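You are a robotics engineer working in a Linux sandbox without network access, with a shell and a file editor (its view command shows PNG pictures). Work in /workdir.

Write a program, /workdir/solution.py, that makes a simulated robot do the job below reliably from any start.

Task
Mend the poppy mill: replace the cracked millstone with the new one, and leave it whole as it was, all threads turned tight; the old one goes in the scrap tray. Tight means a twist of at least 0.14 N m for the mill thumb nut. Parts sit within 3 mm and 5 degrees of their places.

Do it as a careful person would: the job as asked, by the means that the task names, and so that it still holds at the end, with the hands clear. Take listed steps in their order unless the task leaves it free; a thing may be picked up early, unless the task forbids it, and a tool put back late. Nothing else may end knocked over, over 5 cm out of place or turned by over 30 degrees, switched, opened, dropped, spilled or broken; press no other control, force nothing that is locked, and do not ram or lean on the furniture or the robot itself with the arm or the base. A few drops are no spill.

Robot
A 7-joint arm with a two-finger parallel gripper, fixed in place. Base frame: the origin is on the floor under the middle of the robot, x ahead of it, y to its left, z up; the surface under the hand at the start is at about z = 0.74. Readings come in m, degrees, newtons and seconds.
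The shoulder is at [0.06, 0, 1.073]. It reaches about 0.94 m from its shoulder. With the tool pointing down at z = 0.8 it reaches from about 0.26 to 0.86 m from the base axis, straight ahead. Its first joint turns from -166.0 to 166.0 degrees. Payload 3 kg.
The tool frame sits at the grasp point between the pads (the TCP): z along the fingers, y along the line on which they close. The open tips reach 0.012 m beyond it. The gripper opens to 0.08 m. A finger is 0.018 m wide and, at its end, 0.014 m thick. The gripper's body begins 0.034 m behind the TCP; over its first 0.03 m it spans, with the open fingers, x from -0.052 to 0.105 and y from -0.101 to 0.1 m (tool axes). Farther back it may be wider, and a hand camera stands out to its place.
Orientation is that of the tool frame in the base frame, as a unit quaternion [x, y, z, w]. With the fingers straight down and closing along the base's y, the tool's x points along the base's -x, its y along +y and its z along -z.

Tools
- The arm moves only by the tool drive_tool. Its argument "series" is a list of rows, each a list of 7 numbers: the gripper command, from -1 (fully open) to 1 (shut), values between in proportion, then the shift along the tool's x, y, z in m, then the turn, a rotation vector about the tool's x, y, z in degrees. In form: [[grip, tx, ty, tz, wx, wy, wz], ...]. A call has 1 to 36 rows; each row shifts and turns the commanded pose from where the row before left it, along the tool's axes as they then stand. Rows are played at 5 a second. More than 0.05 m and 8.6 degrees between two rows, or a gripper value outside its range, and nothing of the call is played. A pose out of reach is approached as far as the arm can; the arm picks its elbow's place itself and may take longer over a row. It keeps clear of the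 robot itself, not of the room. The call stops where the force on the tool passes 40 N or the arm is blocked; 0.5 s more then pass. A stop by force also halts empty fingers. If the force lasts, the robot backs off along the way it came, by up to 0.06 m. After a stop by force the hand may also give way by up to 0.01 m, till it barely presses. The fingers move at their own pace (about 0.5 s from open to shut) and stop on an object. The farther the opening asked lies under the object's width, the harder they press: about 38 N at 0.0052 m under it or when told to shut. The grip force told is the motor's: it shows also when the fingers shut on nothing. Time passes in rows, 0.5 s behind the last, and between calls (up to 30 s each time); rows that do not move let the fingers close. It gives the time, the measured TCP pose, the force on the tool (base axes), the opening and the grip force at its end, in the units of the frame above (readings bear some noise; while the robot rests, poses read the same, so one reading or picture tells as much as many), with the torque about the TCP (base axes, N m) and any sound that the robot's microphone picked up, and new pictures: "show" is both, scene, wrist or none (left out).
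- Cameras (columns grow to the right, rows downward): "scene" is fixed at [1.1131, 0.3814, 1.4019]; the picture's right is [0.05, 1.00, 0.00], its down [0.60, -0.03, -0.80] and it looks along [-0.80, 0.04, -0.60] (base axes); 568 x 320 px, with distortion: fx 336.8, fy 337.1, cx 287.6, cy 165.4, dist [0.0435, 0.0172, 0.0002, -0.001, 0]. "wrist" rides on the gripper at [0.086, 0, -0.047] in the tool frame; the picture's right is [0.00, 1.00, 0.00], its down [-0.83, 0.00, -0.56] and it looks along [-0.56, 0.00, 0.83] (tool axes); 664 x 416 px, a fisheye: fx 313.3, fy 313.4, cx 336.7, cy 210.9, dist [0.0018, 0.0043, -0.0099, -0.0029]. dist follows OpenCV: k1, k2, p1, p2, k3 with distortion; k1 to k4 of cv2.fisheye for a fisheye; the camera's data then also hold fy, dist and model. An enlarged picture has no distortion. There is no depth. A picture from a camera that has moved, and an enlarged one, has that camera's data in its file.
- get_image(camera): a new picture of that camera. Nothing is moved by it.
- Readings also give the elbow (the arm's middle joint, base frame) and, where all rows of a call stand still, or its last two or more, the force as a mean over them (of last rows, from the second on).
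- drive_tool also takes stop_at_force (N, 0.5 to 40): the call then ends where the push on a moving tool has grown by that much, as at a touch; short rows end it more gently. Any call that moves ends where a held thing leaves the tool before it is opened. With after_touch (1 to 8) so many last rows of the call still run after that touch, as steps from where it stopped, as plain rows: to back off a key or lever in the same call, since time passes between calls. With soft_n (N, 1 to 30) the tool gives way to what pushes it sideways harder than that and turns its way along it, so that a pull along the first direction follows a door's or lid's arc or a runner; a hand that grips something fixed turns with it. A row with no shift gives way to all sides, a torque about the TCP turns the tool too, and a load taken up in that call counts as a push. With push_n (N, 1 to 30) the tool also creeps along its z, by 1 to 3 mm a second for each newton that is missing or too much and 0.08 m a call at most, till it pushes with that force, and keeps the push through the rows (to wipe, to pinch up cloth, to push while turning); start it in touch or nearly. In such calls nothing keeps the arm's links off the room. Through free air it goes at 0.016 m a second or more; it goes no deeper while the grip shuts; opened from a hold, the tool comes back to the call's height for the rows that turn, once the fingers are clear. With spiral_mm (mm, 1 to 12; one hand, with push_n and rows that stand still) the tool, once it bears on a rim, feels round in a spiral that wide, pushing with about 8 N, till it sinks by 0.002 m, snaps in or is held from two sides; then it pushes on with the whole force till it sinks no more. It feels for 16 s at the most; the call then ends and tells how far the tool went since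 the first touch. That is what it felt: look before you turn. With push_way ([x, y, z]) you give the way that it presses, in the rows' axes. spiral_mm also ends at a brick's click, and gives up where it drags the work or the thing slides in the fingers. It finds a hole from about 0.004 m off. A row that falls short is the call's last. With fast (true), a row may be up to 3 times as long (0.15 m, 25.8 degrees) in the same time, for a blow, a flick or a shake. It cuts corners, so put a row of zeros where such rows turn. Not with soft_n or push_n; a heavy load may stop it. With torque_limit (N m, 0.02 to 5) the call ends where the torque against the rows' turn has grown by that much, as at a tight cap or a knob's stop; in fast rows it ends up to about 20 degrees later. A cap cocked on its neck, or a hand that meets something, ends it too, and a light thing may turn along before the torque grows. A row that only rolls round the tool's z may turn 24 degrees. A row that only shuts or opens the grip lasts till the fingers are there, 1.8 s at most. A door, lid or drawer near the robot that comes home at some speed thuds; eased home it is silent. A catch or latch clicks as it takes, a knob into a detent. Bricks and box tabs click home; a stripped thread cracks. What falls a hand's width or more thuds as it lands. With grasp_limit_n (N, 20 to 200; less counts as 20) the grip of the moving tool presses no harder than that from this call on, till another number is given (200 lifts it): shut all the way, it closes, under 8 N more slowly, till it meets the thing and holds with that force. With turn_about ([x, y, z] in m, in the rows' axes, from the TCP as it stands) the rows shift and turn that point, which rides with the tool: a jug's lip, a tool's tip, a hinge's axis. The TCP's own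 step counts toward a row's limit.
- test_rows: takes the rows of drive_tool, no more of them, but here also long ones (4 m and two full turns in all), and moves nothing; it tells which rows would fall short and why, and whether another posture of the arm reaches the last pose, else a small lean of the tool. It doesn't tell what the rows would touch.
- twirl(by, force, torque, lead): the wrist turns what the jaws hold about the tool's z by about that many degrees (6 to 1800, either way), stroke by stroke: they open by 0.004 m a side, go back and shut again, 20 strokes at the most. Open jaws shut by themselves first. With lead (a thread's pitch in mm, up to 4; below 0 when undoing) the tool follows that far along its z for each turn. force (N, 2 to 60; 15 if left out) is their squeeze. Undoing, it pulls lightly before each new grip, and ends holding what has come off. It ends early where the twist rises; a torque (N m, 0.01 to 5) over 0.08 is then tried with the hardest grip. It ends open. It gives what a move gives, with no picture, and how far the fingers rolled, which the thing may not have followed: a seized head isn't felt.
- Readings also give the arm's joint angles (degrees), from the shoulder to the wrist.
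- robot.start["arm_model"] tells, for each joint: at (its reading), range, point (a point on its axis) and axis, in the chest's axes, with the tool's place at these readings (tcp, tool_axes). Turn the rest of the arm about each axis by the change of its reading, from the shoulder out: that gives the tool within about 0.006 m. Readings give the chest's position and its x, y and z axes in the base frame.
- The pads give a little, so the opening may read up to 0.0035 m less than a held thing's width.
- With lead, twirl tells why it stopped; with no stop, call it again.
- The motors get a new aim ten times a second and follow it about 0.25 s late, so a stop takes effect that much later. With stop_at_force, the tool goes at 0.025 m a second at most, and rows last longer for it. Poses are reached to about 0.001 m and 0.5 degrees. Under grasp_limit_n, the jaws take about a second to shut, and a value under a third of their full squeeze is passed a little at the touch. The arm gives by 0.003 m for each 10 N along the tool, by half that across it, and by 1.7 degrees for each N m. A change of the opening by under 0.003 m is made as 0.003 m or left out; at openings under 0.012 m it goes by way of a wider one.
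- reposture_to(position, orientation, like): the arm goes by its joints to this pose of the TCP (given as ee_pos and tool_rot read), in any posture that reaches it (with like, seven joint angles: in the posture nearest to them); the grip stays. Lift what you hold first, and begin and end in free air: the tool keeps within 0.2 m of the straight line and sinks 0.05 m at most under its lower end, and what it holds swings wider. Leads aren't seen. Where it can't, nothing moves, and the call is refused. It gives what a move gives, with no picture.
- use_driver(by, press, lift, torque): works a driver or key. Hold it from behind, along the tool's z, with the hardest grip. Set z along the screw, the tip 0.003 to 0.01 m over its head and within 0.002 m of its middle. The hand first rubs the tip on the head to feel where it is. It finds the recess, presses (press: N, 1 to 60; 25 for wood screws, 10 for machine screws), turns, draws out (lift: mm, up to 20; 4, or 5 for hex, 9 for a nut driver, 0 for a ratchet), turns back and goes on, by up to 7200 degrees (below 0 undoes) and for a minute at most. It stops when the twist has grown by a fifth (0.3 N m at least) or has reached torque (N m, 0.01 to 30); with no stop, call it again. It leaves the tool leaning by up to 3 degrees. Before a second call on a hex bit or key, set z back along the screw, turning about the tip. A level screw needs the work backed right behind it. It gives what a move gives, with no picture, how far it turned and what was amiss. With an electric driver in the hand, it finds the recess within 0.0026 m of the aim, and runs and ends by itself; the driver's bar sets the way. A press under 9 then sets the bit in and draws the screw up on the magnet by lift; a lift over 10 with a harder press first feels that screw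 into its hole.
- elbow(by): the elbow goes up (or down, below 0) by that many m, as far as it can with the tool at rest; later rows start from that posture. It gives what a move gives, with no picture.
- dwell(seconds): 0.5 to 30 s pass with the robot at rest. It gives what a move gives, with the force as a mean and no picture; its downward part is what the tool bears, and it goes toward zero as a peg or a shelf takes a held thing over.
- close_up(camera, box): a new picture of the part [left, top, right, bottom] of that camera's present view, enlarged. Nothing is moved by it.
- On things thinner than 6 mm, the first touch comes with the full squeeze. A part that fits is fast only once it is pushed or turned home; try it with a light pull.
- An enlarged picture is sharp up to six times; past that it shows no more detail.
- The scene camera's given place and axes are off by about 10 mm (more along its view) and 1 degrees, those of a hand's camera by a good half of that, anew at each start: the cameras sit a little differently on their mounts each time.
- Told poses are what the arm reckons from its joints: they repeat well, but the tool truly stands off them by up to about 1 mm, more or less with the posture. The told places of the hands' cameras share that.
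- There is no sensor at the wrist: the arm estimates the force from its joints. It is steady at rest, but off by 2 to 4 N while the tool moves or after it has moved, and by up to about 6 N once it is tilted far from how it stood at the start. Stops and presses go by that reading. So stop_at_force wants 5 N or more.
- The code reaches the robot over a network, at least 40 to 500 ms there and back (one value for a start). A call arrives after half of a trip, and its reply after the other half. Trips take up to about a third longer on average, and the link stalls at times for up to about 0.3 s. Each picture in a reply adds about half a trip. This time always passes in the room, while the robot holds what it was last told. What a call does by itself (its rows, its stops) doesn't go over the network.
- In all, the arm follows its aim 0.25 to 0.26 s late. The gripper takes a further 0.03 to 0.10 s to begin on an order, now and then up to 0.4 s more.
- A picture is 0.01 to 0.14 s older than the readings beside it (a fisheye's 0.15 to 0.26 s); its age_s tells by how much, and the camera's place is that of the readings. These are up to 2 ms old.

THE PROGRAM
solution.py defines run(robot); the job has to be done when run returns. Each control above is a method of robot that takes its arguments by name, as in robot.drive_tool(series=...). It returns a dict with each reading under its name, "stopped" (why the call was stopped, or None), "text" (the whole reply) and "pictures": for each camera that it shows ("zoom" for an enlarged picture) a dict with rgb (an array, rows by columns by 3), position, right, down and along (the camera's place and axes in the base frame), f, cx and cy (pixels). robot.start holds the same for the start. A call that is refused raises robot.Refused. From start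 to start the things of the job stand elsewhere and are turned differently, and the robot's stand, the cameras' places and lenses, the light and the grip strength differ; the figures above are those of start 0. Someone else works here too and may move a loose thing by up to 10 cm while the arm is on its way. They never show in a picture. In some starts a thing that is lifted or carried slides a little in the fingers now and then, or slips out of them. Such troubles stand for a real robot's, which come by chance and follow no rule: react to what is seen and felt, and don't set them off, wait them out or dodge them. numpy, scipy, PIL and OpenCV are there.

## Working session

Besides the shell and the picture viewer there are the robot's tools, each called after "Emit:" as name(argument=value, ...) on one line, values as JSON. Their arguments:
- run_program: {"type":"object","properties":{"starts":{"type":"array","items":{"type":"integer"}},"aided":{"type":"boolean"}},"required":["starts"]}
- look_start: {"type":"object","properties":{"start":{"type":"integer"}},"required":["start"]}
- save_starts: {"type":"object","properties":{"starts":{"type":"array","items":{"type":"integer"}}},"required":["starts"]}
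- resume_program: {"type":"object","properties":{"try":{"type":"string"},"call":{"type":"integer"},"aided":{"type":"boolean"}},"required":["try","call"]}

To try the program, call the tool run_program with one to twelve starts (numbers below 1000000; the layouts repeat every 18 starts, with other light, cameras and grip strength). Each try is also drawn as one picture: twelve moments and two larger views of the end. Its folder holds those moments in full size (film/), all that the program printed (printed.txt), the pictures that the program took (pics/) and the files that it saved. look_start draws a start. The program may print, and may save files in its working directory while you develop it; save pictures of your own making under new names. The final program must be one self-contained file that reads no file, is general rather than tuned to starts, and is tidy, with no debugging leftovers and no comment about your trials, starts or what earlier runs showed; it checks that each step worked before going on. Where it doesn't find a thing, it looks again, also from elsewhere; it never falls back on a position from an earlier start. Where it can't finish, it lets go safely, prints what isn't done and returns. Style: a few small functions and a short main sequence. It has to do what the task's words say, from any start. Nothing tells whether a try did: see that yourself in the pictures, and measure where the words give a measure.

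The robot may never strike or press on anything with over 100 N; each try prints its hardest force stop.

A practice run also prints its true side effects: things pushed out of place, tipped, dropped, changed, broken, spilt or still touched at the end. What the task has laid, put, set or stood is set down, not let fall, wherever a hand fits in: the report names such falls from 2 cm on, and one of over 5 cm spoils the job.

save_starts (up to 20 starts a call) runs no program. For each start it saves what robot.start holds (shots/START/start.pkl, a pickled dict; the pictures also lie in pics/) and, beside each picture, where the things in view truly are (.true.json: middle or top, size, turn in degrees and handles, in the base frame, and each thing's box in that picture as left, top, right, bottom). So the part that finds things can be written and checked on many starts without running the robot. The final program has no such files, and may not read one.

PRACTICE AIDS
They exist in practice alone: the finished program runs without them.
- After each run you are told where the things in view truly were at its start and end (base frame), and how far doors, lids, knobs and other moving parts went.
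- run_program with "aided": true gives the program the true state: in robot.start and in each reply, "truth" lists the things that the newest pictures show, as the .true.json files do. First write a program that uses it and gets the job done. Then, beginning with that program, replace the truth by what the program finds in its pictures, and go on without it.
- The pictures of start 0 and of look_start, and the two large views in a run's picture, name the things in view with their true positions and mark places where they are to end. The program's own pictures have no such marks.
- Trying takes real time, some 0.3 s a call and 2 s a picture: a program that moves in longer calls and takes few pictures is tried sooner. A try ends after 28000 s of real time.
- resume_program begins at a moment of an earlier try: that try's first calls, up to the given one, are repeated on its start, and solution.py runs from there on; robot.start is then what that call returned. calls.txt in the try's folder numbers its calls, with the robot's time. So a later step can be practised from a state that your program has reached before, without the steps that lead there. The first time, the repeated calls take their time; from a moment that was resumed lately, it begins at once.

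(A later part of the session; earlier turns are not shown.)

View /workdir/tmp/sc0.png

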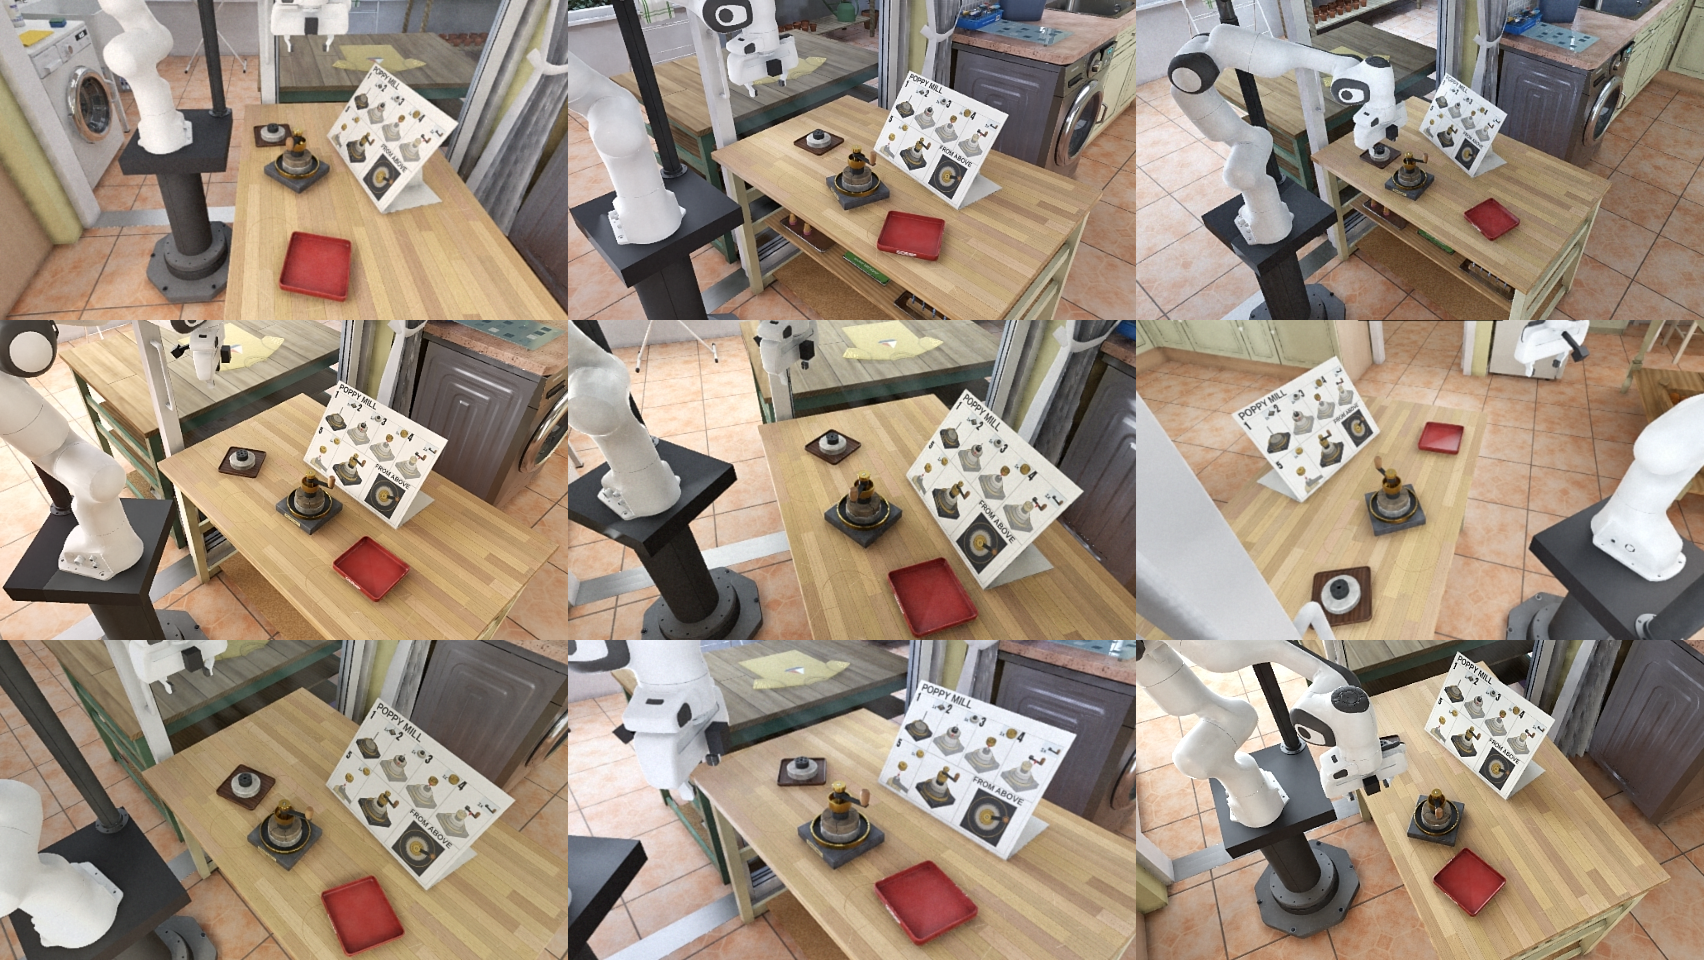

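View /workdir/tmp/sc1.png

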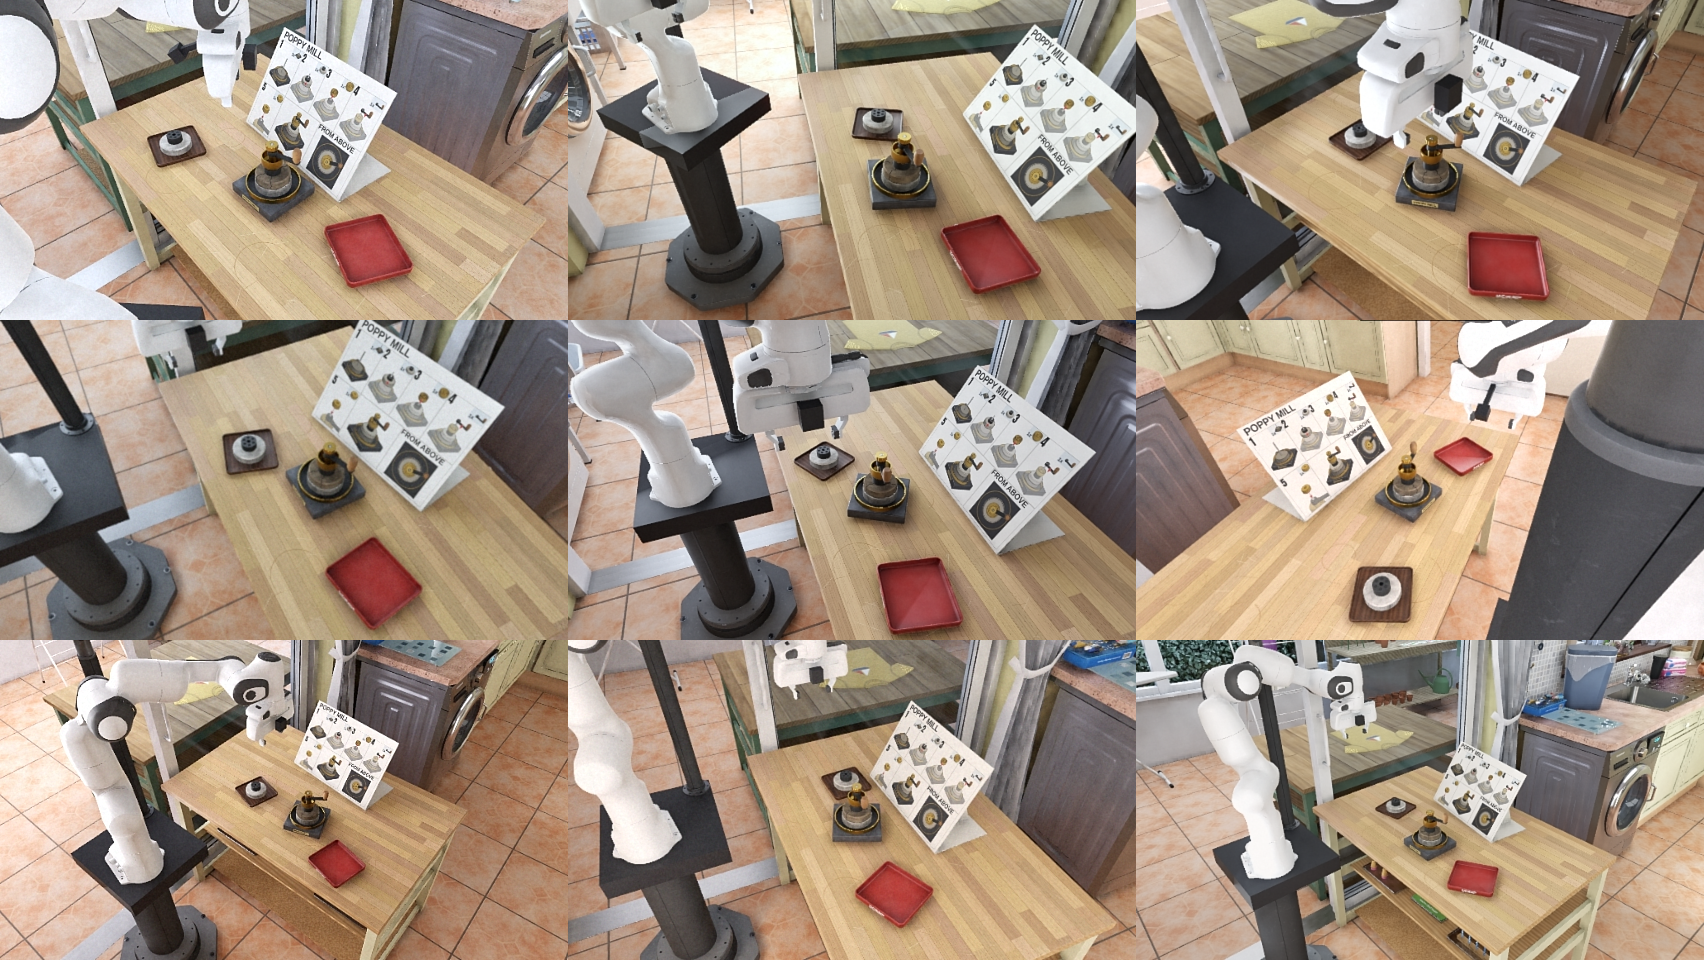

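View /workdir/tmp/wr0.png

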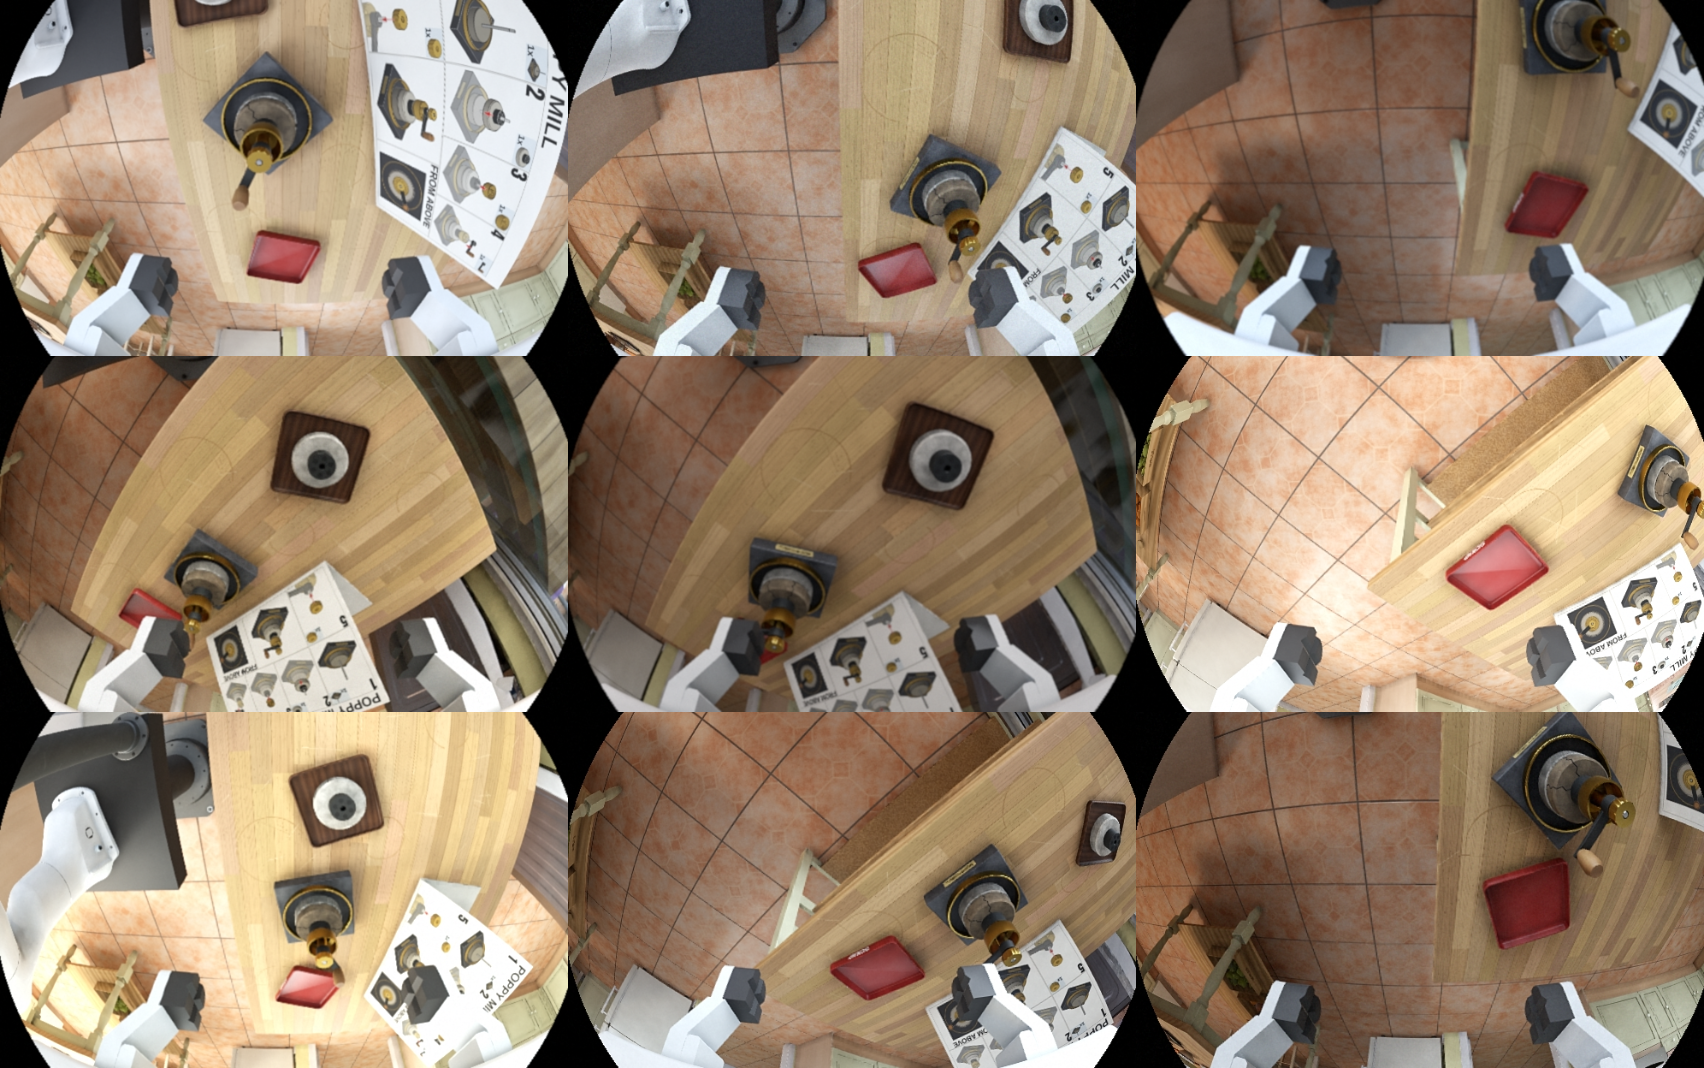

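View /workdir/tmp/wr1.png

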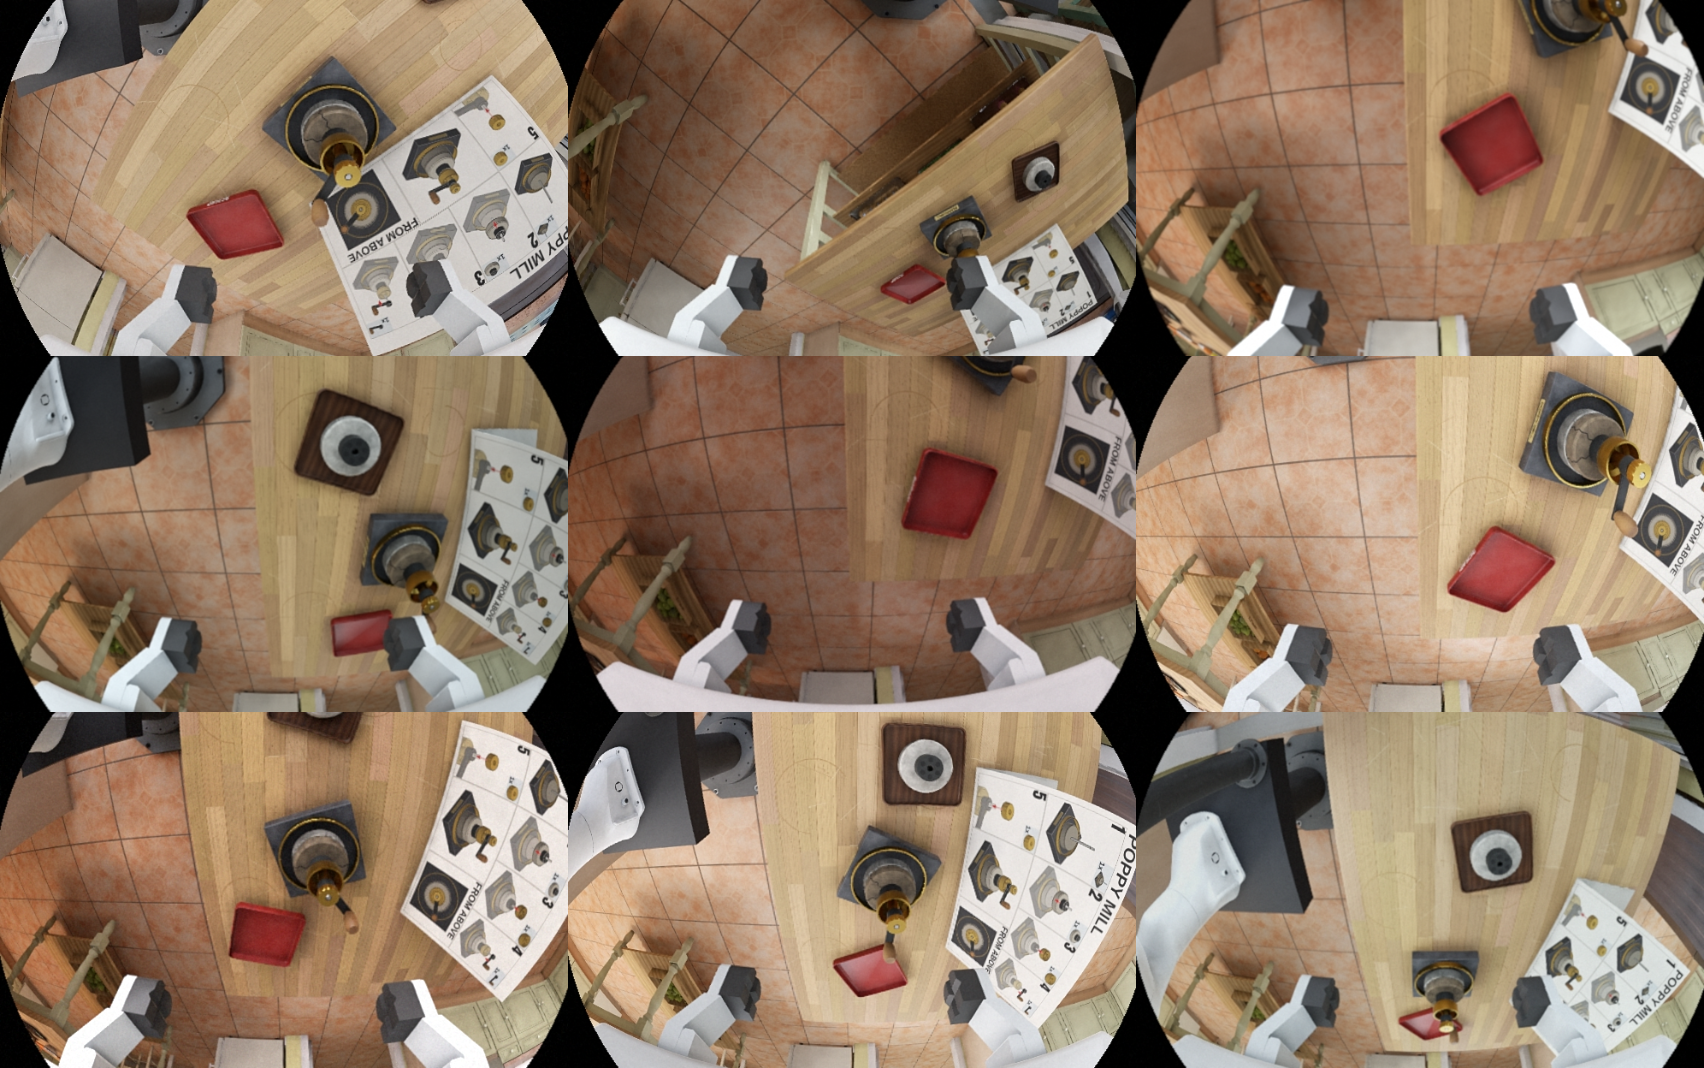

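```bash
cd /workdir; python3 -c "
import json
for i in range(18):
    d={}
    for c in ('scene','wrist'):
        for t in json.load(open(f'shots/{i}/pics/000_{c}.true.json'))['things']:
            d[t['name']]=t
    print('---',i)
    for n,t in d.items():
        print('  ',n,t.get('centre',t.get('top')),t['size'],t['yaw'],t.get('foot_top_z',''))
" | head -190
```

```text
--- 0
   poppy mill [0.259, 0.457, 0.82] [0.15, 0.15, 0.161] -45.0 [0.74, 0.901]
   new millstone [0.033, 0.386, 0.765] [0.088, 0.088, 0.042] 5.0 [0.744, 0.786]
   brass seed cup [0.259, 0.457, 0.853] [0.054, 0.054, 0.034] -45.0 [0.836, 0.87]
   mill crank [0.289, 0.443, 0.889] [0.087, 0.024, 0.04] -25.0 [0.867, 0.911]
   mill thumb nut [0.259, 0.457, 0.893] [0.03, 0.03, 0.016] -45.0 [0.885, 0.901]
   cracked millstone [0.259, 0.457, 0.815] [0.088, 0.088, 0.042] -45.0 [0.794, 0.836]
   scrap [0.617, 0.476, 0.744] [0.154, 0.144] -15.0 
   poppy mill leaflet [0.228, 0.725, 0.873] [0.42, 0.193, 0.265] 12.0 [0.74, 1.005]
   small wooden tray [0.033, 0.386, 0.746] [0.14, 0.14, 0.012] 5.0 [0.74, 0.752]
--- 1
   poppy mill [0.363, 0.504, 0.82] [0.15, 0.15, 0.161] -22.0 [0.74, 0.901]
   new millstone [0.049, 0.629, 0.765] [0.088, 0.088, 0.042] 4.0 [0.744, 0.786]
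   brass seed cup [0.363, 0.504, 0.853] [0.054, 0.054, 0.034] -22.0 [0.836, 0.87]
   mill crank [0.396, 0.503, 0.889] [0.087, 0.024, 0.04] -2.0 [0.867, 0.911]
   mill thumb nut [0.363, 0.504, 0.893] [0.03, 0.03, 0.016] -22.0 [0.885, 0.901]
   cracked millstone [0.363, 0.504, 0.815] [0.088, 0.088, 0.042] -22.0 [0.794, 0.836]
   scrap [0.616, 0.45, 0.744] [0.154, 0.144] 27.0 
--- 2
   poppy mill [0.282, 0.51, 0.82] [0.15, 0.15, 0.161] 9.0 [0.74, 0.901]
   new millstone [0.055, 0.568, 0.765] [0.088, 0.088, 0.042] 4.0 [0.744, 0.786]
   brass seed cup [0.282, 0.51, 0.853] [0.054, 0.054, 0.034] 9.0 [0.836, 0.87]
   mill crank [0.31, 0.525, 0.889] [0.087, 0.024, 0.04] 29.0 [0.867, 0.911]
   mill thumb nut [0.282, 0.51, 0.893] [0.03, 0.03, 0.016] 9.0 [0.885, 0.901]
   cracked millstone [0.282, 0.51, 0.815] [0.088, 0.088, 0.042] 9.0 [0.794, 0.836]
   scrap [0.651, 0.554, 0.744] [0.154, 0.144] -14.0 
--- 3
   poppy mill [0.601, 0.2, 0.82] [0.15, 0.15, 0.161] -41.0 [0.74, 0.901]
   new millstone [0.361, 0.413, 0.765] [0.088, 0.088, 0.042] -10.0 [0.744, 0.786]
   brass seed cup [0.601, 0.2, 0.853] [0.054, 0.054, 0.034] -41.0 [0.836, 0.87]
   mill crank [0.631, 0.188, 0.889] [0.087, 0.024, 0.04] -21.0 [0.867, 0.911]
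   mill thumb nut [0.601, 0.2, 0.893] [0.03, 0.03, 0.016] -41.0 [0.885, 0.901]
   cracked millstone [0.601, 0.2, 0.815] [0.088, 0.088, 0.042] -41.0 [0.794, 0.836]
   scrap [0.778, -0.013, 0.744] [0.154, 0.144] -43.0 
   small wooden tray [0.361, 0.413, 0.746] [0.14, 0.14, 0.012] -10.0 [0.74, 0.752]
--- 4
   poppy mill [0.627, 0.19, 0.82] [0.15, 0.15, 0.161] -106.0 [0.74, 0.901]
   new millstone [0.399, 0.433, 0.765] [0.088, 0.088, 0.042] -13.0 [0.744, 0.786]
   brass seed cup [0.627, 0.19, 0.853] [0.054, 0.054, 0.034] -106.0 [0.836, 0.87]
   mill crank [0.63, 0.157, 0.889] [0.087, 0.024, 0.04] -86.0 [0.867, 0.911]
   mill thumb nut [0.627, 0.19, 0.893] [0.03, 0.03, 0.016] -106.0 [0.885, 0.901]
   cracked millstone [0.627, 0.19, 0.815] [0.088, 0.088, 0.042] -106.0 [0.794, 0.836]
   scrap [0.865, 0.04, 0.744] [0.154, 0.144] -45.0 
   small wooden tray [0.399, 0.433, 0.746] [0.14, 0.14, 0.012] -13.0 [0.74, 0.752]
--- 5
   poppy mill [0.432, 0.513, 0.82] [0.15, 0.15, 0.161] -12.0 [0.74, 0.901]
   new millstone [0.253, 0.738, 0.765] [0.088, 0.088, 0.042] -21.0 [0.744, 0.786]
   brass seed cup [0.432, 0.513, 0.853] [0.054, 0.054, 0.034] -12.0 [0.836, 0.87]
   mill crank [0.464, 0.517, 0.889] [0.087, 0.024, 0.04] 8.0 [0.867, 0.911]
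   mill thumb nut [0.432, 0.513, 0.893] [0.03, 0.03, 0.016] -12.0 [0.885, 0.901]
   cracked millstone [0.432, 0.513, 0.815] [0.088, 0.088, 0.042] -12.0 [0.794, 0.836]
   scrap [0.667, 0.204, 0.744] [0.154, 0.144] -42.0 
--- 6
   poppy mill [0.206, 0.507, 0.82] [0.15, 0.15, 0.161] 10.0 [0.74, 0.901]
   new millstone [-0.015, 0.537, 0.765] [0.088, 0.088, 0.042] 19.0 [0.744, 0.786]
   brass seed cup [0.206, 0.507, 0.853] [0.054, 0.054, 0.034] 10.0 [0.836, 0.87]
   mill crank [0.234, 0.523, 0.889] [0.087, 0.024, 0.04] 30.0 [0.867, 0.911]
   mill thumb nut [0.206, 0.507, 0.893] [0.03, 0.03, 0.016] 10.0 [0.885, 0.901]
   cracked millstone [0.206, 0.507, 0.815] [0.088, 0.088, 0.042] 10.0 [0.794, 0.836]
   scrap [0.494, 0.502, 0.744] [0.154, 0.144] -21.0 
   small wooden tray [-0.015, 0.537, 0.746] [0.14, 0.14, 0.012] 19.0 [0.74, 0.752]
--- 7
   poppy mill [0.637, 0.268, 0.82] [0.15, 0.15, 0.161] -45.0 [0.74, 0.901]
   new millstone [0.484, 0.548, 0.765] [0.088, 0.088, 0.042] -81.0 [0.744, 0.786]
   brass seed cup [0.637, 0.268, 0.853] [0.054, 0.054, 0.034] -45.0 [0.836, 0.87]
   mill crank [0.666, 0.254, 0.889] [0.087, 0.024, 0.04] -25.0 [0.867, 0.911]
   mill thumb nut [0.637, 0.268, 0.893] [0.03, 0.03, 0.016] -45.0 [0.885, 0.901]
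   cracked millstone [0.637, 0.268, 0.815] [0.088, 0.088, 0.042] -45.0 [0.794, 0.836]
   scrap [0.83, 0.095, 0.744] [0.154, 0.144] -55.0 
--- 8
   poppy mill [0.353, 0.493, 0.82] [0.15, 0.15, 0.161] -39.0 [0.74, 0.901]
   new millstone [0.009, 0.449, 0.765] [0.088, 0.088, 0.042] -11.0 [0.744, 0.786]
   brass seed cup [0.353, 0.493, 0.853] [0.054, 0.054, 0.034] -39.0 [0.836, 0.87]
   mill crank [0.384, 0.482, 0.889] [0.087, 0.024, 0.04] -19.0 [0.867, 0.911]
   mill thumb nut [0.353, 0.493, 0.893] [0.03, 0.03, 0.016] -39.0 [0.885, 0.901]
   cracked millstone [0.353, 0.493, 0.815] [0.088, 0.088, 0.042] -39.0 [0.794, 0.836]
   scrap [0.579, 0.489, 0.744] [0.154, 0.144] 21.0 
   scrap tray [0.579, 0.489, 0.751] [0.16, 0.15, 0.022] 21.0 [0.74, 0.762]
--- 9
   poppy mill [0.278, 0.545, 0.82] [0.15, 0.15, 0.161] -44.0 [0.74, 0.901]
   new millstone [-0.015, 0.707, 0.765] [0.088, 0.088, 0.042] -61.0 [0.744, 0.786]
   brass seed cup [0.278, 0.545, 0.853] [0.054, 0.054, 0.034] -44.0 [0.836, 0.87]
   mill crank [0.307, 0.532, 0.889] [0.087, 0.024, 0.04] -24.0 [0.867, 0.911]
   mill thumb nut [0.278, 0.545, 0.893] [0.03, 0.03, 0.016] -44.0 [0.885, 0.901]
   cracked millstone [0.278, 0.545, 0.815] [0.088, 0.088, 0.042] -44.0 [0.794, 0.836]
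   scrap [0.502, 0.372, 0.744] [0.154, 0.144] -70.0 
   poppy mill leaflet [0.377, 0.739, 0.873] [0.42, 0.193, 0.265] -49.0 [0.74, 1.005]
--- 10
   poppy mill [0.707, 0.074, 0.82] [0.15, 0.15, 0.161] -54.0 [0.74, 0.901]
   new millstone [0.536, 0.26, 0.765] [0.088, 0.088, 0.042] -64.0 [0.744, 0.786]
   brass seed cup [0.707, 0.074, 0.853] [0.054, 0.054, 0.034] -54.0 [0.836, 0.87]
   mill crank [0.733, 0.056, 0.889] [0.087, 0.024, 0.04] -34.0 [0.867, 0.911]
   mill thumb nut [0.707, 0.074, 0.893] [0.03, 0.03, 0.016] -54.0 [0.885, 0.901]
   cracked millstone [0.707, 0.074, 0.815] [0.088, 0.088, 0.042] -54.0 [0.794, 0.836]
   scrap [0.958, -0.005, 0.744] [0.154, 0.144] -40.0 
--- 11
   poppy mill [0.319, 0.526, 0.82] [0.15, 0.15, 0.161] 26.0 [0.74, 0.901]
   new millstone [0.044, 0.555, 0.765] [0.088, 0.088, 0.042] -3.0 [0.744, 0.786]
   brass seed cup [0.319, 0.526, 0.853] [0.054, 0.054, 0.034] 26.0 [0.836, 0.87]
   mill crank [0.342, 0.549, 0.889] [0.087, 0.024, 0.04] 46.0 [0.867, 0.911]
   mill thumb nut [0.319, 0.526, 0.893] [0.03, 0.03, 0.016] 26.0 [0.885, 0.901]
   cracked millstone [0.319, 0.526, 0.815] [0.088, 0.088, 0.042] 26.0 [0.794, 0.836]
   scrap [0.59, 0.429, 0.744] [0.154, 0.144] 33.0 
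   scrap tray [0.59, 0.429, 0.751] [0.16, 0.15, 0.022] 33.0 [0.74, 0.762]
--- 12
   poppy mill [0.333, 0.692, 0.82] [0.15, 0.15, 0.161] 1.0 [0.74, 0.901]
   new millstone [0.141, 0.567, 0.765] [0.088, 0.088, 0.042] -16.0 [0.744, 0.786]
   brass seed cup [0.333, 0.692, 0.853] [0.054, 0.054, 0.034] 1.0 [0.836, 0.87]
   mill crank [0.363, 0.704, 0.889] [0.087, 0.024, 0.04] 21.0 [0.867, 0.911]
   mill thumb nut [0.333, 0.692, 0.893] [0.03, 0.03, 0.016] 1.0 [0.885, 0.901]
   cracked millstone [0.333, 0.692, 0.815] [0.088, 0.088, 0.042] 1.0 [0.794, 0.836]
   scrap [0.605, 0.659, 0.744] [0.154, 0.144] 9.0 
   small wooden tray [0.141, 0.567, 0.746] [0.14, 0.14, 0.012] -16.0 [0.74, 0.752]
--- 13
   poppy mill [0.29, 0.494, 0.82] [0.15, 0.15, 0.161] -30.0 [0.74, 0.901]
   new millstone [0.07, 0.399, 0.765] [0.088, 0.088, 0.042] 28.0 [0.744, 0.786]
   brass seed cup [0.29, 0.494, 0.853] [0.054, 0.054, 0.034] -30.0 [0.836, 0.87]
   mill crank [0.322, 0.488, 0.889] [0.087, 0.024, 0.04] -10.0 [0.867, 0.911]
   mill thumb nut [0.29, 0.494, 0.893] [0.03, 0.03, 0.016] -30.0 [0.885, 0.901]
   cracked millstone [0.29, 0.494, 0.815] [0.088, 0.088, 0.042] -30.0 [0.794, 0.836]
   scrap [0.587, 0.46, 0.744] [0.154, 0.144] -12.0 
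   scrap tray [0.587, 0.46, 0.751] [0.16, 0.15, 0.022] -12.0 [0.74, 0.762]
--- 14
   poppy mill [0.374, 0.557, 0.82] [0.15, 0.15, 0.161] -12.0 [0.74, 0.901]
   new millstone [0.059, 0.469, 0.765] [0.088, 0.088, 0.042] 23.0 [0.744, 0.786]
   brass seed cup [0.374, 0.557, 0.853] [0.054, 0.054, 0.034] -12.0 [0.836, 0.87]
   mill crank [0.406, 0.562, 0.889] [0.087, 0.024, 0.04] 8.0 [0.867, 0.911]
   mill thumb nut [0.374, 0.557, 0.893] [0.03, 0.03, 0.016] -12.0 [0.885, 0.901]
   cracked millstone [0.374, 0.557, 0.815] [0.088, 0.088, 0.042] -12.0 [0.794, 0.836]
   scrap [0.635, 0.472, 0.744] [0.154, 0.144] -27.0 
   scrap tray [0.635, 0.472, 0.751] [0.16, 0.15, 0.022] -27.0 [0.74, 0.762]
--- 15
   poppy mill [0.387, 0.553, 0.82] [0.15, 0.15, 0.161] 18.0 [0.74, 0.901]
   new millstone [0.115, 0.549, 0.765] [0.088, 0.088, 0.042] -16.0 [0.744, 0.786]
   brass seed cup [0.387, 0.553, 0.853] [0.054, 0.054, 0.034] 18.0 [0.836, 0.87]
   mill crank [0.413, 0.573, 0.889] [0.087, 0.024, 0.04] 38.0 [0.867, 0.911]
   mill thumb nut [0.387, 0.553, 0.893] [0.03, 0.03, 0.016] 18.0 [0.885, 0.901]
   cracked millstone [0.387, 0.553, 0.815] [0.088, 0.088, 0.042] 18.0 [0.794, 0.836]
   scrap [0.6, 0.449, 0.744] [0.154, 0.144] -13.0 
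   small wooden tray [0.115, 0.549, 0.746] [0.14, 0.14, 0.012] -16.0 [0.74, 0.752]
--- 16
   poppy mill [0.229, 0.606, 0.82] [0.15, 0.15, 0.161] -23.0 [0.74, 0.901]
   new millstone [0.02, 0.655, 0.765] [0.088, 0.088, 0.042] 3.0 [0.744, 0.786]
   brass seed cup [0.229, 0.606, 0.853] [0.054, 0.054, 0.034] -23.0 [0.836, 0.87]
   mill crank [0.261, 0.604, 0.889] [0.087, 0.024, 0.04] -3.0 [0.867, 0.911]
   mill thumb nut [0.229, 0.606, 0.893] [0.03, 0.03, 0.016] -23.0 [0.885, 0.901]
   cracked millstone [0.229, 0.606, 0.815] [0.088, 0.088, 0.042] -23.0 [0.794, 0.836]
   scrap [0.517, 0.589, 0.744] [0.154, 0.144] 26.0 
   small wooden tray [0.02, 0.655, 0.746] [0.14, 0.14, 0.012] 3.0 [0.74, 0.752]
--- 17
   poppy mill [0.339, 0.522, 0.82] [0.15, 0.15, 0.161] -1.0 [0.74, 0.901]
   new millstone [0.023, 0.6, 0.765] [0.088, 0.088, 0.042] 12.0 [0.744, 0.786]
   brass seed cup [0.339, 0.522, 0.853] [0.054, 0.054, 0.034] -1.0 [0.836, 0.87]
   mill crank [0.37, 0.532, 0.889] [0.087, 0.024, 0.04] 19.0 [0.867, 0.911]
   mill thumb nut [0.339, 0.522, 0.893] [0.03, 0.03, 0.016] -1.0 [0.885, 0.901]
   cracked millstone [0.339, 0.522, 0.815] [0.088, 0.088, 0.042] -1.0 [0.794, 0.836]
   scrap [0.598, 0.496, 0.744] [0.154, 0.144] 32.0 
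   small wooden tray [0.023, 0.6, 0.746] [0.14, 0.14, 0.012] 12.0 [0.74, 0.752]
```

```bash
cd /workdir; cat > base.py <<'EOF'
import numpy as np, cv2
from scipy.spatial.transform import Rotation as Rot

def down(yaw):
    """Tool axes with the fingers down; the hand's camera is on the side opposite to heading yaw."""
    return Rot.from_euler('z', yaw, degrees=True).as_matrix() @ np.diag([-1., 1., -1.])

class Arm:
    def __init__(s, robot):
        s.r = robot; s.grip = -1.0; s.take(robot.start)
    def take(s, o):
        s.o = o; s.p = np.array(o['ee_pos'], float); s.R = Rot.from_quat(o['tool_rot']).as_matrix(); return o
    def rows(s, p, R, step=0.04, turn=8.0, p0=None, R0=None):
        p0 = s.p if p0 is None else p0; R0 = s.R if R0 is None else R0
        d = np.array(p) - p0; w = Rot.from_matrix(R0.T @ R).as_rotvec()
        n = int(max(1, np.ceil(np.linalg.norm(d) / step), np.ceil(np.degrees(np.linalg.norm(w)) / turn)))
        out = []
        for i in range(n):
            Ri = R0 @ Rot.from_rotvec(w * i / n).as_matrix()
            out.append([s.grip, *(Ri.T @ d / n).tolist(), *np.degrees(w / n).tolist()])
        return out
    def go(s, p, R=None, step=0.04, turn=8.0, **k):
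        rows = s.rows(p, s.R if R is None else R, step, turn)
        for i in range(0, len(rows), 36):
            o = s.take(s.r.drive_tool(series=rows[i:i+36], **k))
            if o['stopped']: break
        return o
    def jaws(s, g, **k):
        s.grip = g
        return s.take(s.r.drive_tool(series=[[g,0,0,0,0,0,0]], **k))
def truth(o, name):
    for t in o['truth']:
        if t['name'] == name: return t
def save(name, pic):
    import pickle
    cv2.imwrite(name + '.png', pic['rgb'][:, :, ::-1]); pickle.dump(pic, open(name + '.pkl', 'wb'))
def look_from(a, target, dist, yaw, pitch):
    """camera looks at target from dist, heading yaw, looking down by pitch degrees"""
    cam_along = np.array([-0.5615, 0, 0.8275]); cam_p = np.array([0.086, 0, -0.047])
    R = down(yaw) @ Rot.from_euler('y', -(55.84 - pitch), degrees=True).as_matrix()
    al = R @ cam_along
    return np.array(target) - al * dist - R @ cam_p, R
EOF
cat > body.py <<'EOF'
def run(robot):
    a = Arm(robot)
    print(robot.start['truth'])
    m = np.array(truth(robot.start, 'poppy mill')['centre'])
    L = np.array(truth(robot.start, 'poppy mill leaflet')['centre'])
    p, R = look_from(a, L + [0,-0.03,0], 0.33, 102, 45)
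    print(p, R @ [-0.5615, 0, 0.8275])
    o = a.go(p, R, show='both'); print(o['text'])
    for i, b in enumerate([[130,60,340,220],[320,60,530,220],[130,190,340,350],[320,190,530,350]]):
        z = robot.close_up(camera='wrist', box=b); save(f'leaf{i}', z['pictures']['zoom'])
    print(z['text']); print({k:v for k,v in z['pictures']['zoom'].items() if k!='rgb'}, z['pictures']['zoom']['rgb'].shape)
    a.go([m[0]-0.1, m[1]-0.1, 1.1], down(60))
    p, R = look_from(a, [m[0], m[1], 0.85], 0.25, 60, 30)
    o = a.go(p, R, show='both'); print(o['text'])
    z = robot.close_up(camera='wrist', box=[216,110,456,310]); save('side', z['pictures']['zoom'])
    z = robot.close_up(camera='wrist', box=[276,130,396,230]); save('side2', z['pictures']['zoom'])
    a.go([m[0]-0.1, m[1]-0.1, 1.1], down(60))
    p, R = look_from(a, [m[0], m[1], 0.89], 0.20, 60, 80)
    o = a.go(p, R, show='both'); print(o['text'])
    z = robot.close_up(camera='wrist', box=[216,110,456,310]); save('top', z['pictures']['zoom'])
    n = np.array(truth(robot.start, 'new millstone')['centre'])
    p, R = look_from(a, n, 0.22, 100, 56)
    a.go([p[0],p[1],1.1], R)
    o = a.go(p, R, show='both'); print(o['text'])
    z = robot.close_up(camera='wrist', box=[216,110,456,310]); save('new', z['pictures']['zoom'])
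EOF
cat base.py body.py > solution.py
```

```text
(no output)
```

Emit:
run_program(starts=[0], aided=true)

```text
start 0: the program ran to its end; ended at 16 s after 15 calls; force stops 0; side effects: none; picture: runs/002_start0/film.png
truly, at the start (base frame, m): poppy mill middle [0.259, 0.457, 0.82], turned -45.0 degrees; new millstone middle [0.033, 0.386, 0.765], turned 5.0 degrees; brass seed cup middle [0.259, 0.457, 0.853], turned -45.0 degrees; mill crank middle [0.289, 0.443, 0.889], turned -25.0 degrees; mill thumb nut middle [0.259, 0.457, 0.893], turned -45.0 degrees; cracked millstone middle [0.259, 0.457, 0.815], turned -45.0 degrees; scrap top [0.617, 0.476, 0.744], turned -15.0 degrees; poppy mill leaflet middle [0.228, 0.725, 0.873], turned 12.0 degrees; small wooden tray middle [0.033, 0.386, 0.746], turned 5.0 degrees
truly, at the end (base frame, m): poppy mill middle [0.259, 0.457, 0.82], turned -45.0 degrees; new millstone middle [0.033, 0.386, 0.765], turned 5.0 degrees; brass seed cup middle [0.259, 0.457, 0.853], turned -45.0 degrees; mill crank middle [0.289, 0.443, 0.889], turned -25.0 degrees; mill thumb nut middle [0.259, 0.457, 0.893], turned -45.0 degrees; cracked millstone middle [0.259, 0.457, 0.815], turned -45.0 degrees; scrap top [0.617, 0.476, 0.744], turned -15.0 degrees; small wooden tray middle [0.033, 0.386, 0.746], turned 5.0 degrees; poppy mill leaflet middle [0.228, 0.725, 0.873], turned 12.0 degrees
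'scrap', 'top': [0.617, 0.476, 0.744], 'size': [0.154, 0.144], 'yaw': -15.0}, {'name': 'poppy mill leaflet', 'centre': [0.228, 0.725, 0.873], 'size': [0.42, 0.193, 0.265], 'yaw': 12.0, 'tilt': 0, 'foot_top_z': [0.74, 1.005]}, {'name': 'small wooden tray', 'centre': [0.033, 0.386, 0.746], 'size': [0.14, 0.14, 0.012], 'yaw': 5.0, 'tilt': 0, 'foot_top_z': [0.74, 0.752]}]
[0.25711605 0.55801977 1.07636685] [-0.14701564  0.69165421 -0.70713461]
clock: 3.4
ee_pos: [0.2573, 0.5584, 1.0763]
tool_rot: [0.774, -0.626, -0.072, -0.061]
wrist_force: [-1.7, 1.1, -0.2]
wrist_torque: [-0.18, -0.12, 0.03]
finger_gap: 0.08
finger_force: 0.1
joint angles: [72.5, 2.8, -3.2, 116.8, 7.4, 51.4, -37.0]
elbow: [0.0941, 0.0922, 1.385]
joints allow a turn about the tool's z of: [150.0, -170.0]
chest position: [-0.0, -0.0, 1.0731]
chest axes: [[1.0, 0.0, 0.0], [0.0, 1.0, 0.0], [0.0, 0.0, 1.0]]
2.56 times; it has an f, cx and cy of its own
{'position': array([0.2764, 0.4661, 1.1067]), 'right': array([-9.787e-01, -2.051e-01,  2.000e-04]), 'down': array([-0.1447,  0.6914,  0.7078]), 'along': array([-0.1453,  0.6928, -0.7064]), 'f': 801.6, 'cx': 45.7, 'cy': 140.3, 'age_s': 0.236} (664, 664, 3)
clock: 7.2
ee_pos: [0.1992, 0.3545, 0.9698]
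tool_rot: [-0.487, 0.845, 0.113, 0.189]
wrist_force: [-0.5, -1.3, 0.0]
wrist_torque: [0.18, -0.32, 0.07]
finger_gap: 0.08
finger_force: 0.0
joint angles: [63.7, -27.1, 5.0, 172.9, -7.2, 8.9, 15.6]
elbow: [0.0223, -0.06, 1.3918]
joints allow a turn about the tool's z of: [150.0, -270.0]
chest position: [0.0001, -0.0001, 1.0731]
chest axes: [[1.0, 0.0, -0.0001], [0.0, 1.0, 0.0001], [0.0001, -0.0001, 1.0]]
clock: 11.5
ee_pos: [0.2708, 0.4784, 1.0089]
tool_rot: [-0.491, 0.845, -0.105, -0.184]
wrist_force: [-0.4, -1.3, 0.5]
wrist_torque: [0.06, 0.06, 0.0]
finger_gap: 0.08
finger_force: 0.0
joint angles: [68.2, 13.9, -3.1, 107.0, 2.9, 83.5, 3.8]
elbow: [0.122, 0.143, 1.36]
joints allow a turn about the tool's z of: [120.0, -210.0]
chest position: [-0.0, -0.0, 1.0731]
chest axes: [[1.0, 0.0, 0.0], [0.0, 1.0, 0.0], [0.0, 0.0, 1.0]]
clock: 16.2
ee_pos: [0.0396, 0.35, 0.9003]
tool_rot: [0.765, -0.644, 0.002, 0.0]
wrist_force: [-1.0, 1.0, 1.0]
wrist_torque: [-0.22, 0.02, 0.03]
finger_gap: 0.08
finger_force: 0.0
joint angles: [83.3, -14.8, 11.5, 164.6, 5.3, 30.2, -10.2]
elbow: [0.043, -0.001, 1.3991]
joints allow a turn about the tool's z of: [150.0, -240.0]
chest position: [-0.0, 0.0001, 1.0731]
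chest axes: [[1.0, 0.0, 0.0], [0.0, 1.0, -0.0001], [0.0, 0.0001, 1.0]]
```

```bash
cd /workdir; ls -R runs/002_start0; cat runs/002_start0/calls.txt; cd runs/002_start0; python3 -c "
import cv2,numpy as np,glob
f=lambda n: cv2.imread(glob.glob('**/'+n+'.png',recursive=True)[0])
cv2.imwrite('/workdir/tmp/a.png',np.vstack([np.hstack([f('leaf0'),f('leaf1')]),np.hstack([f('leaf2'),f('leaf3')])]))
cv2.imwrite('/workdir/tmp/b.png',np.vstack([np.hstack([f('side'),f('side2')]),np.hstack([f('top'),f('new')])]))
"
```

```text
runs/002_start0:
calls.txt
film
film.png
leaf0.pkl
leaf0.png
leaf1.pkl
leaf1.png
leaf2.pkl
leaf2.png
leaf3.pkl
leaf3.png
new.pkl
new.png
pics
printed.txt
side.pkl
side.png
side2.pkl
side2.png
solution.py
top.pkl
top.png

runs/002_start0/film:
00_0s.png
01_0s.png
02_3s.png
03_3s.png
04_7s.png
05_7s.png
06_11s.png
07_11s.png
08_16s.png
09_16s.png
10_16s.png
11_16s.png

runs/002_start0/pics:
000_scene.json
000_scene.png
000_wrist.json
000_wrist.png
001_scene.json
001_scene.png
001_wrist.json
001_wrist.png
002_zoom.json
002_zoom.png
003_zoom.json
003_zoom.png
004_zoom.json
004_zoom.png
005_zoom.json
005_zoom.png
007_scene.json
007_scene.png
007_wrist.json
007_wrist.png
008_zoom.json
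008_zoom.png
009_zoom.json
009_zoom.png
011_scene.json
011_scene.png
011_wrist.json
011_wrist.png
012_zoom.json
012_zoom.png
014_scene.json
014_scene.png
014_wrist.json
014_wrist.png
015_zoom.json
015_zoom.png
1 3.4 s drive_tool
2 3.5 s close_up
3 3.6 s close_up
4 3.8 s close_up
5 3.9 s close_up
6 5.8 s drive_tool
7 7.2 s drive_tool
8 7.4 s close_up
9 7.5 s close_up
10 9.1 s drive_tool
11 11.5 s drive_tool
12 11.6 s close_up
13 14.6 s drive_tool
14 16.2 s drive_tool
15 16.4 s close_up
```

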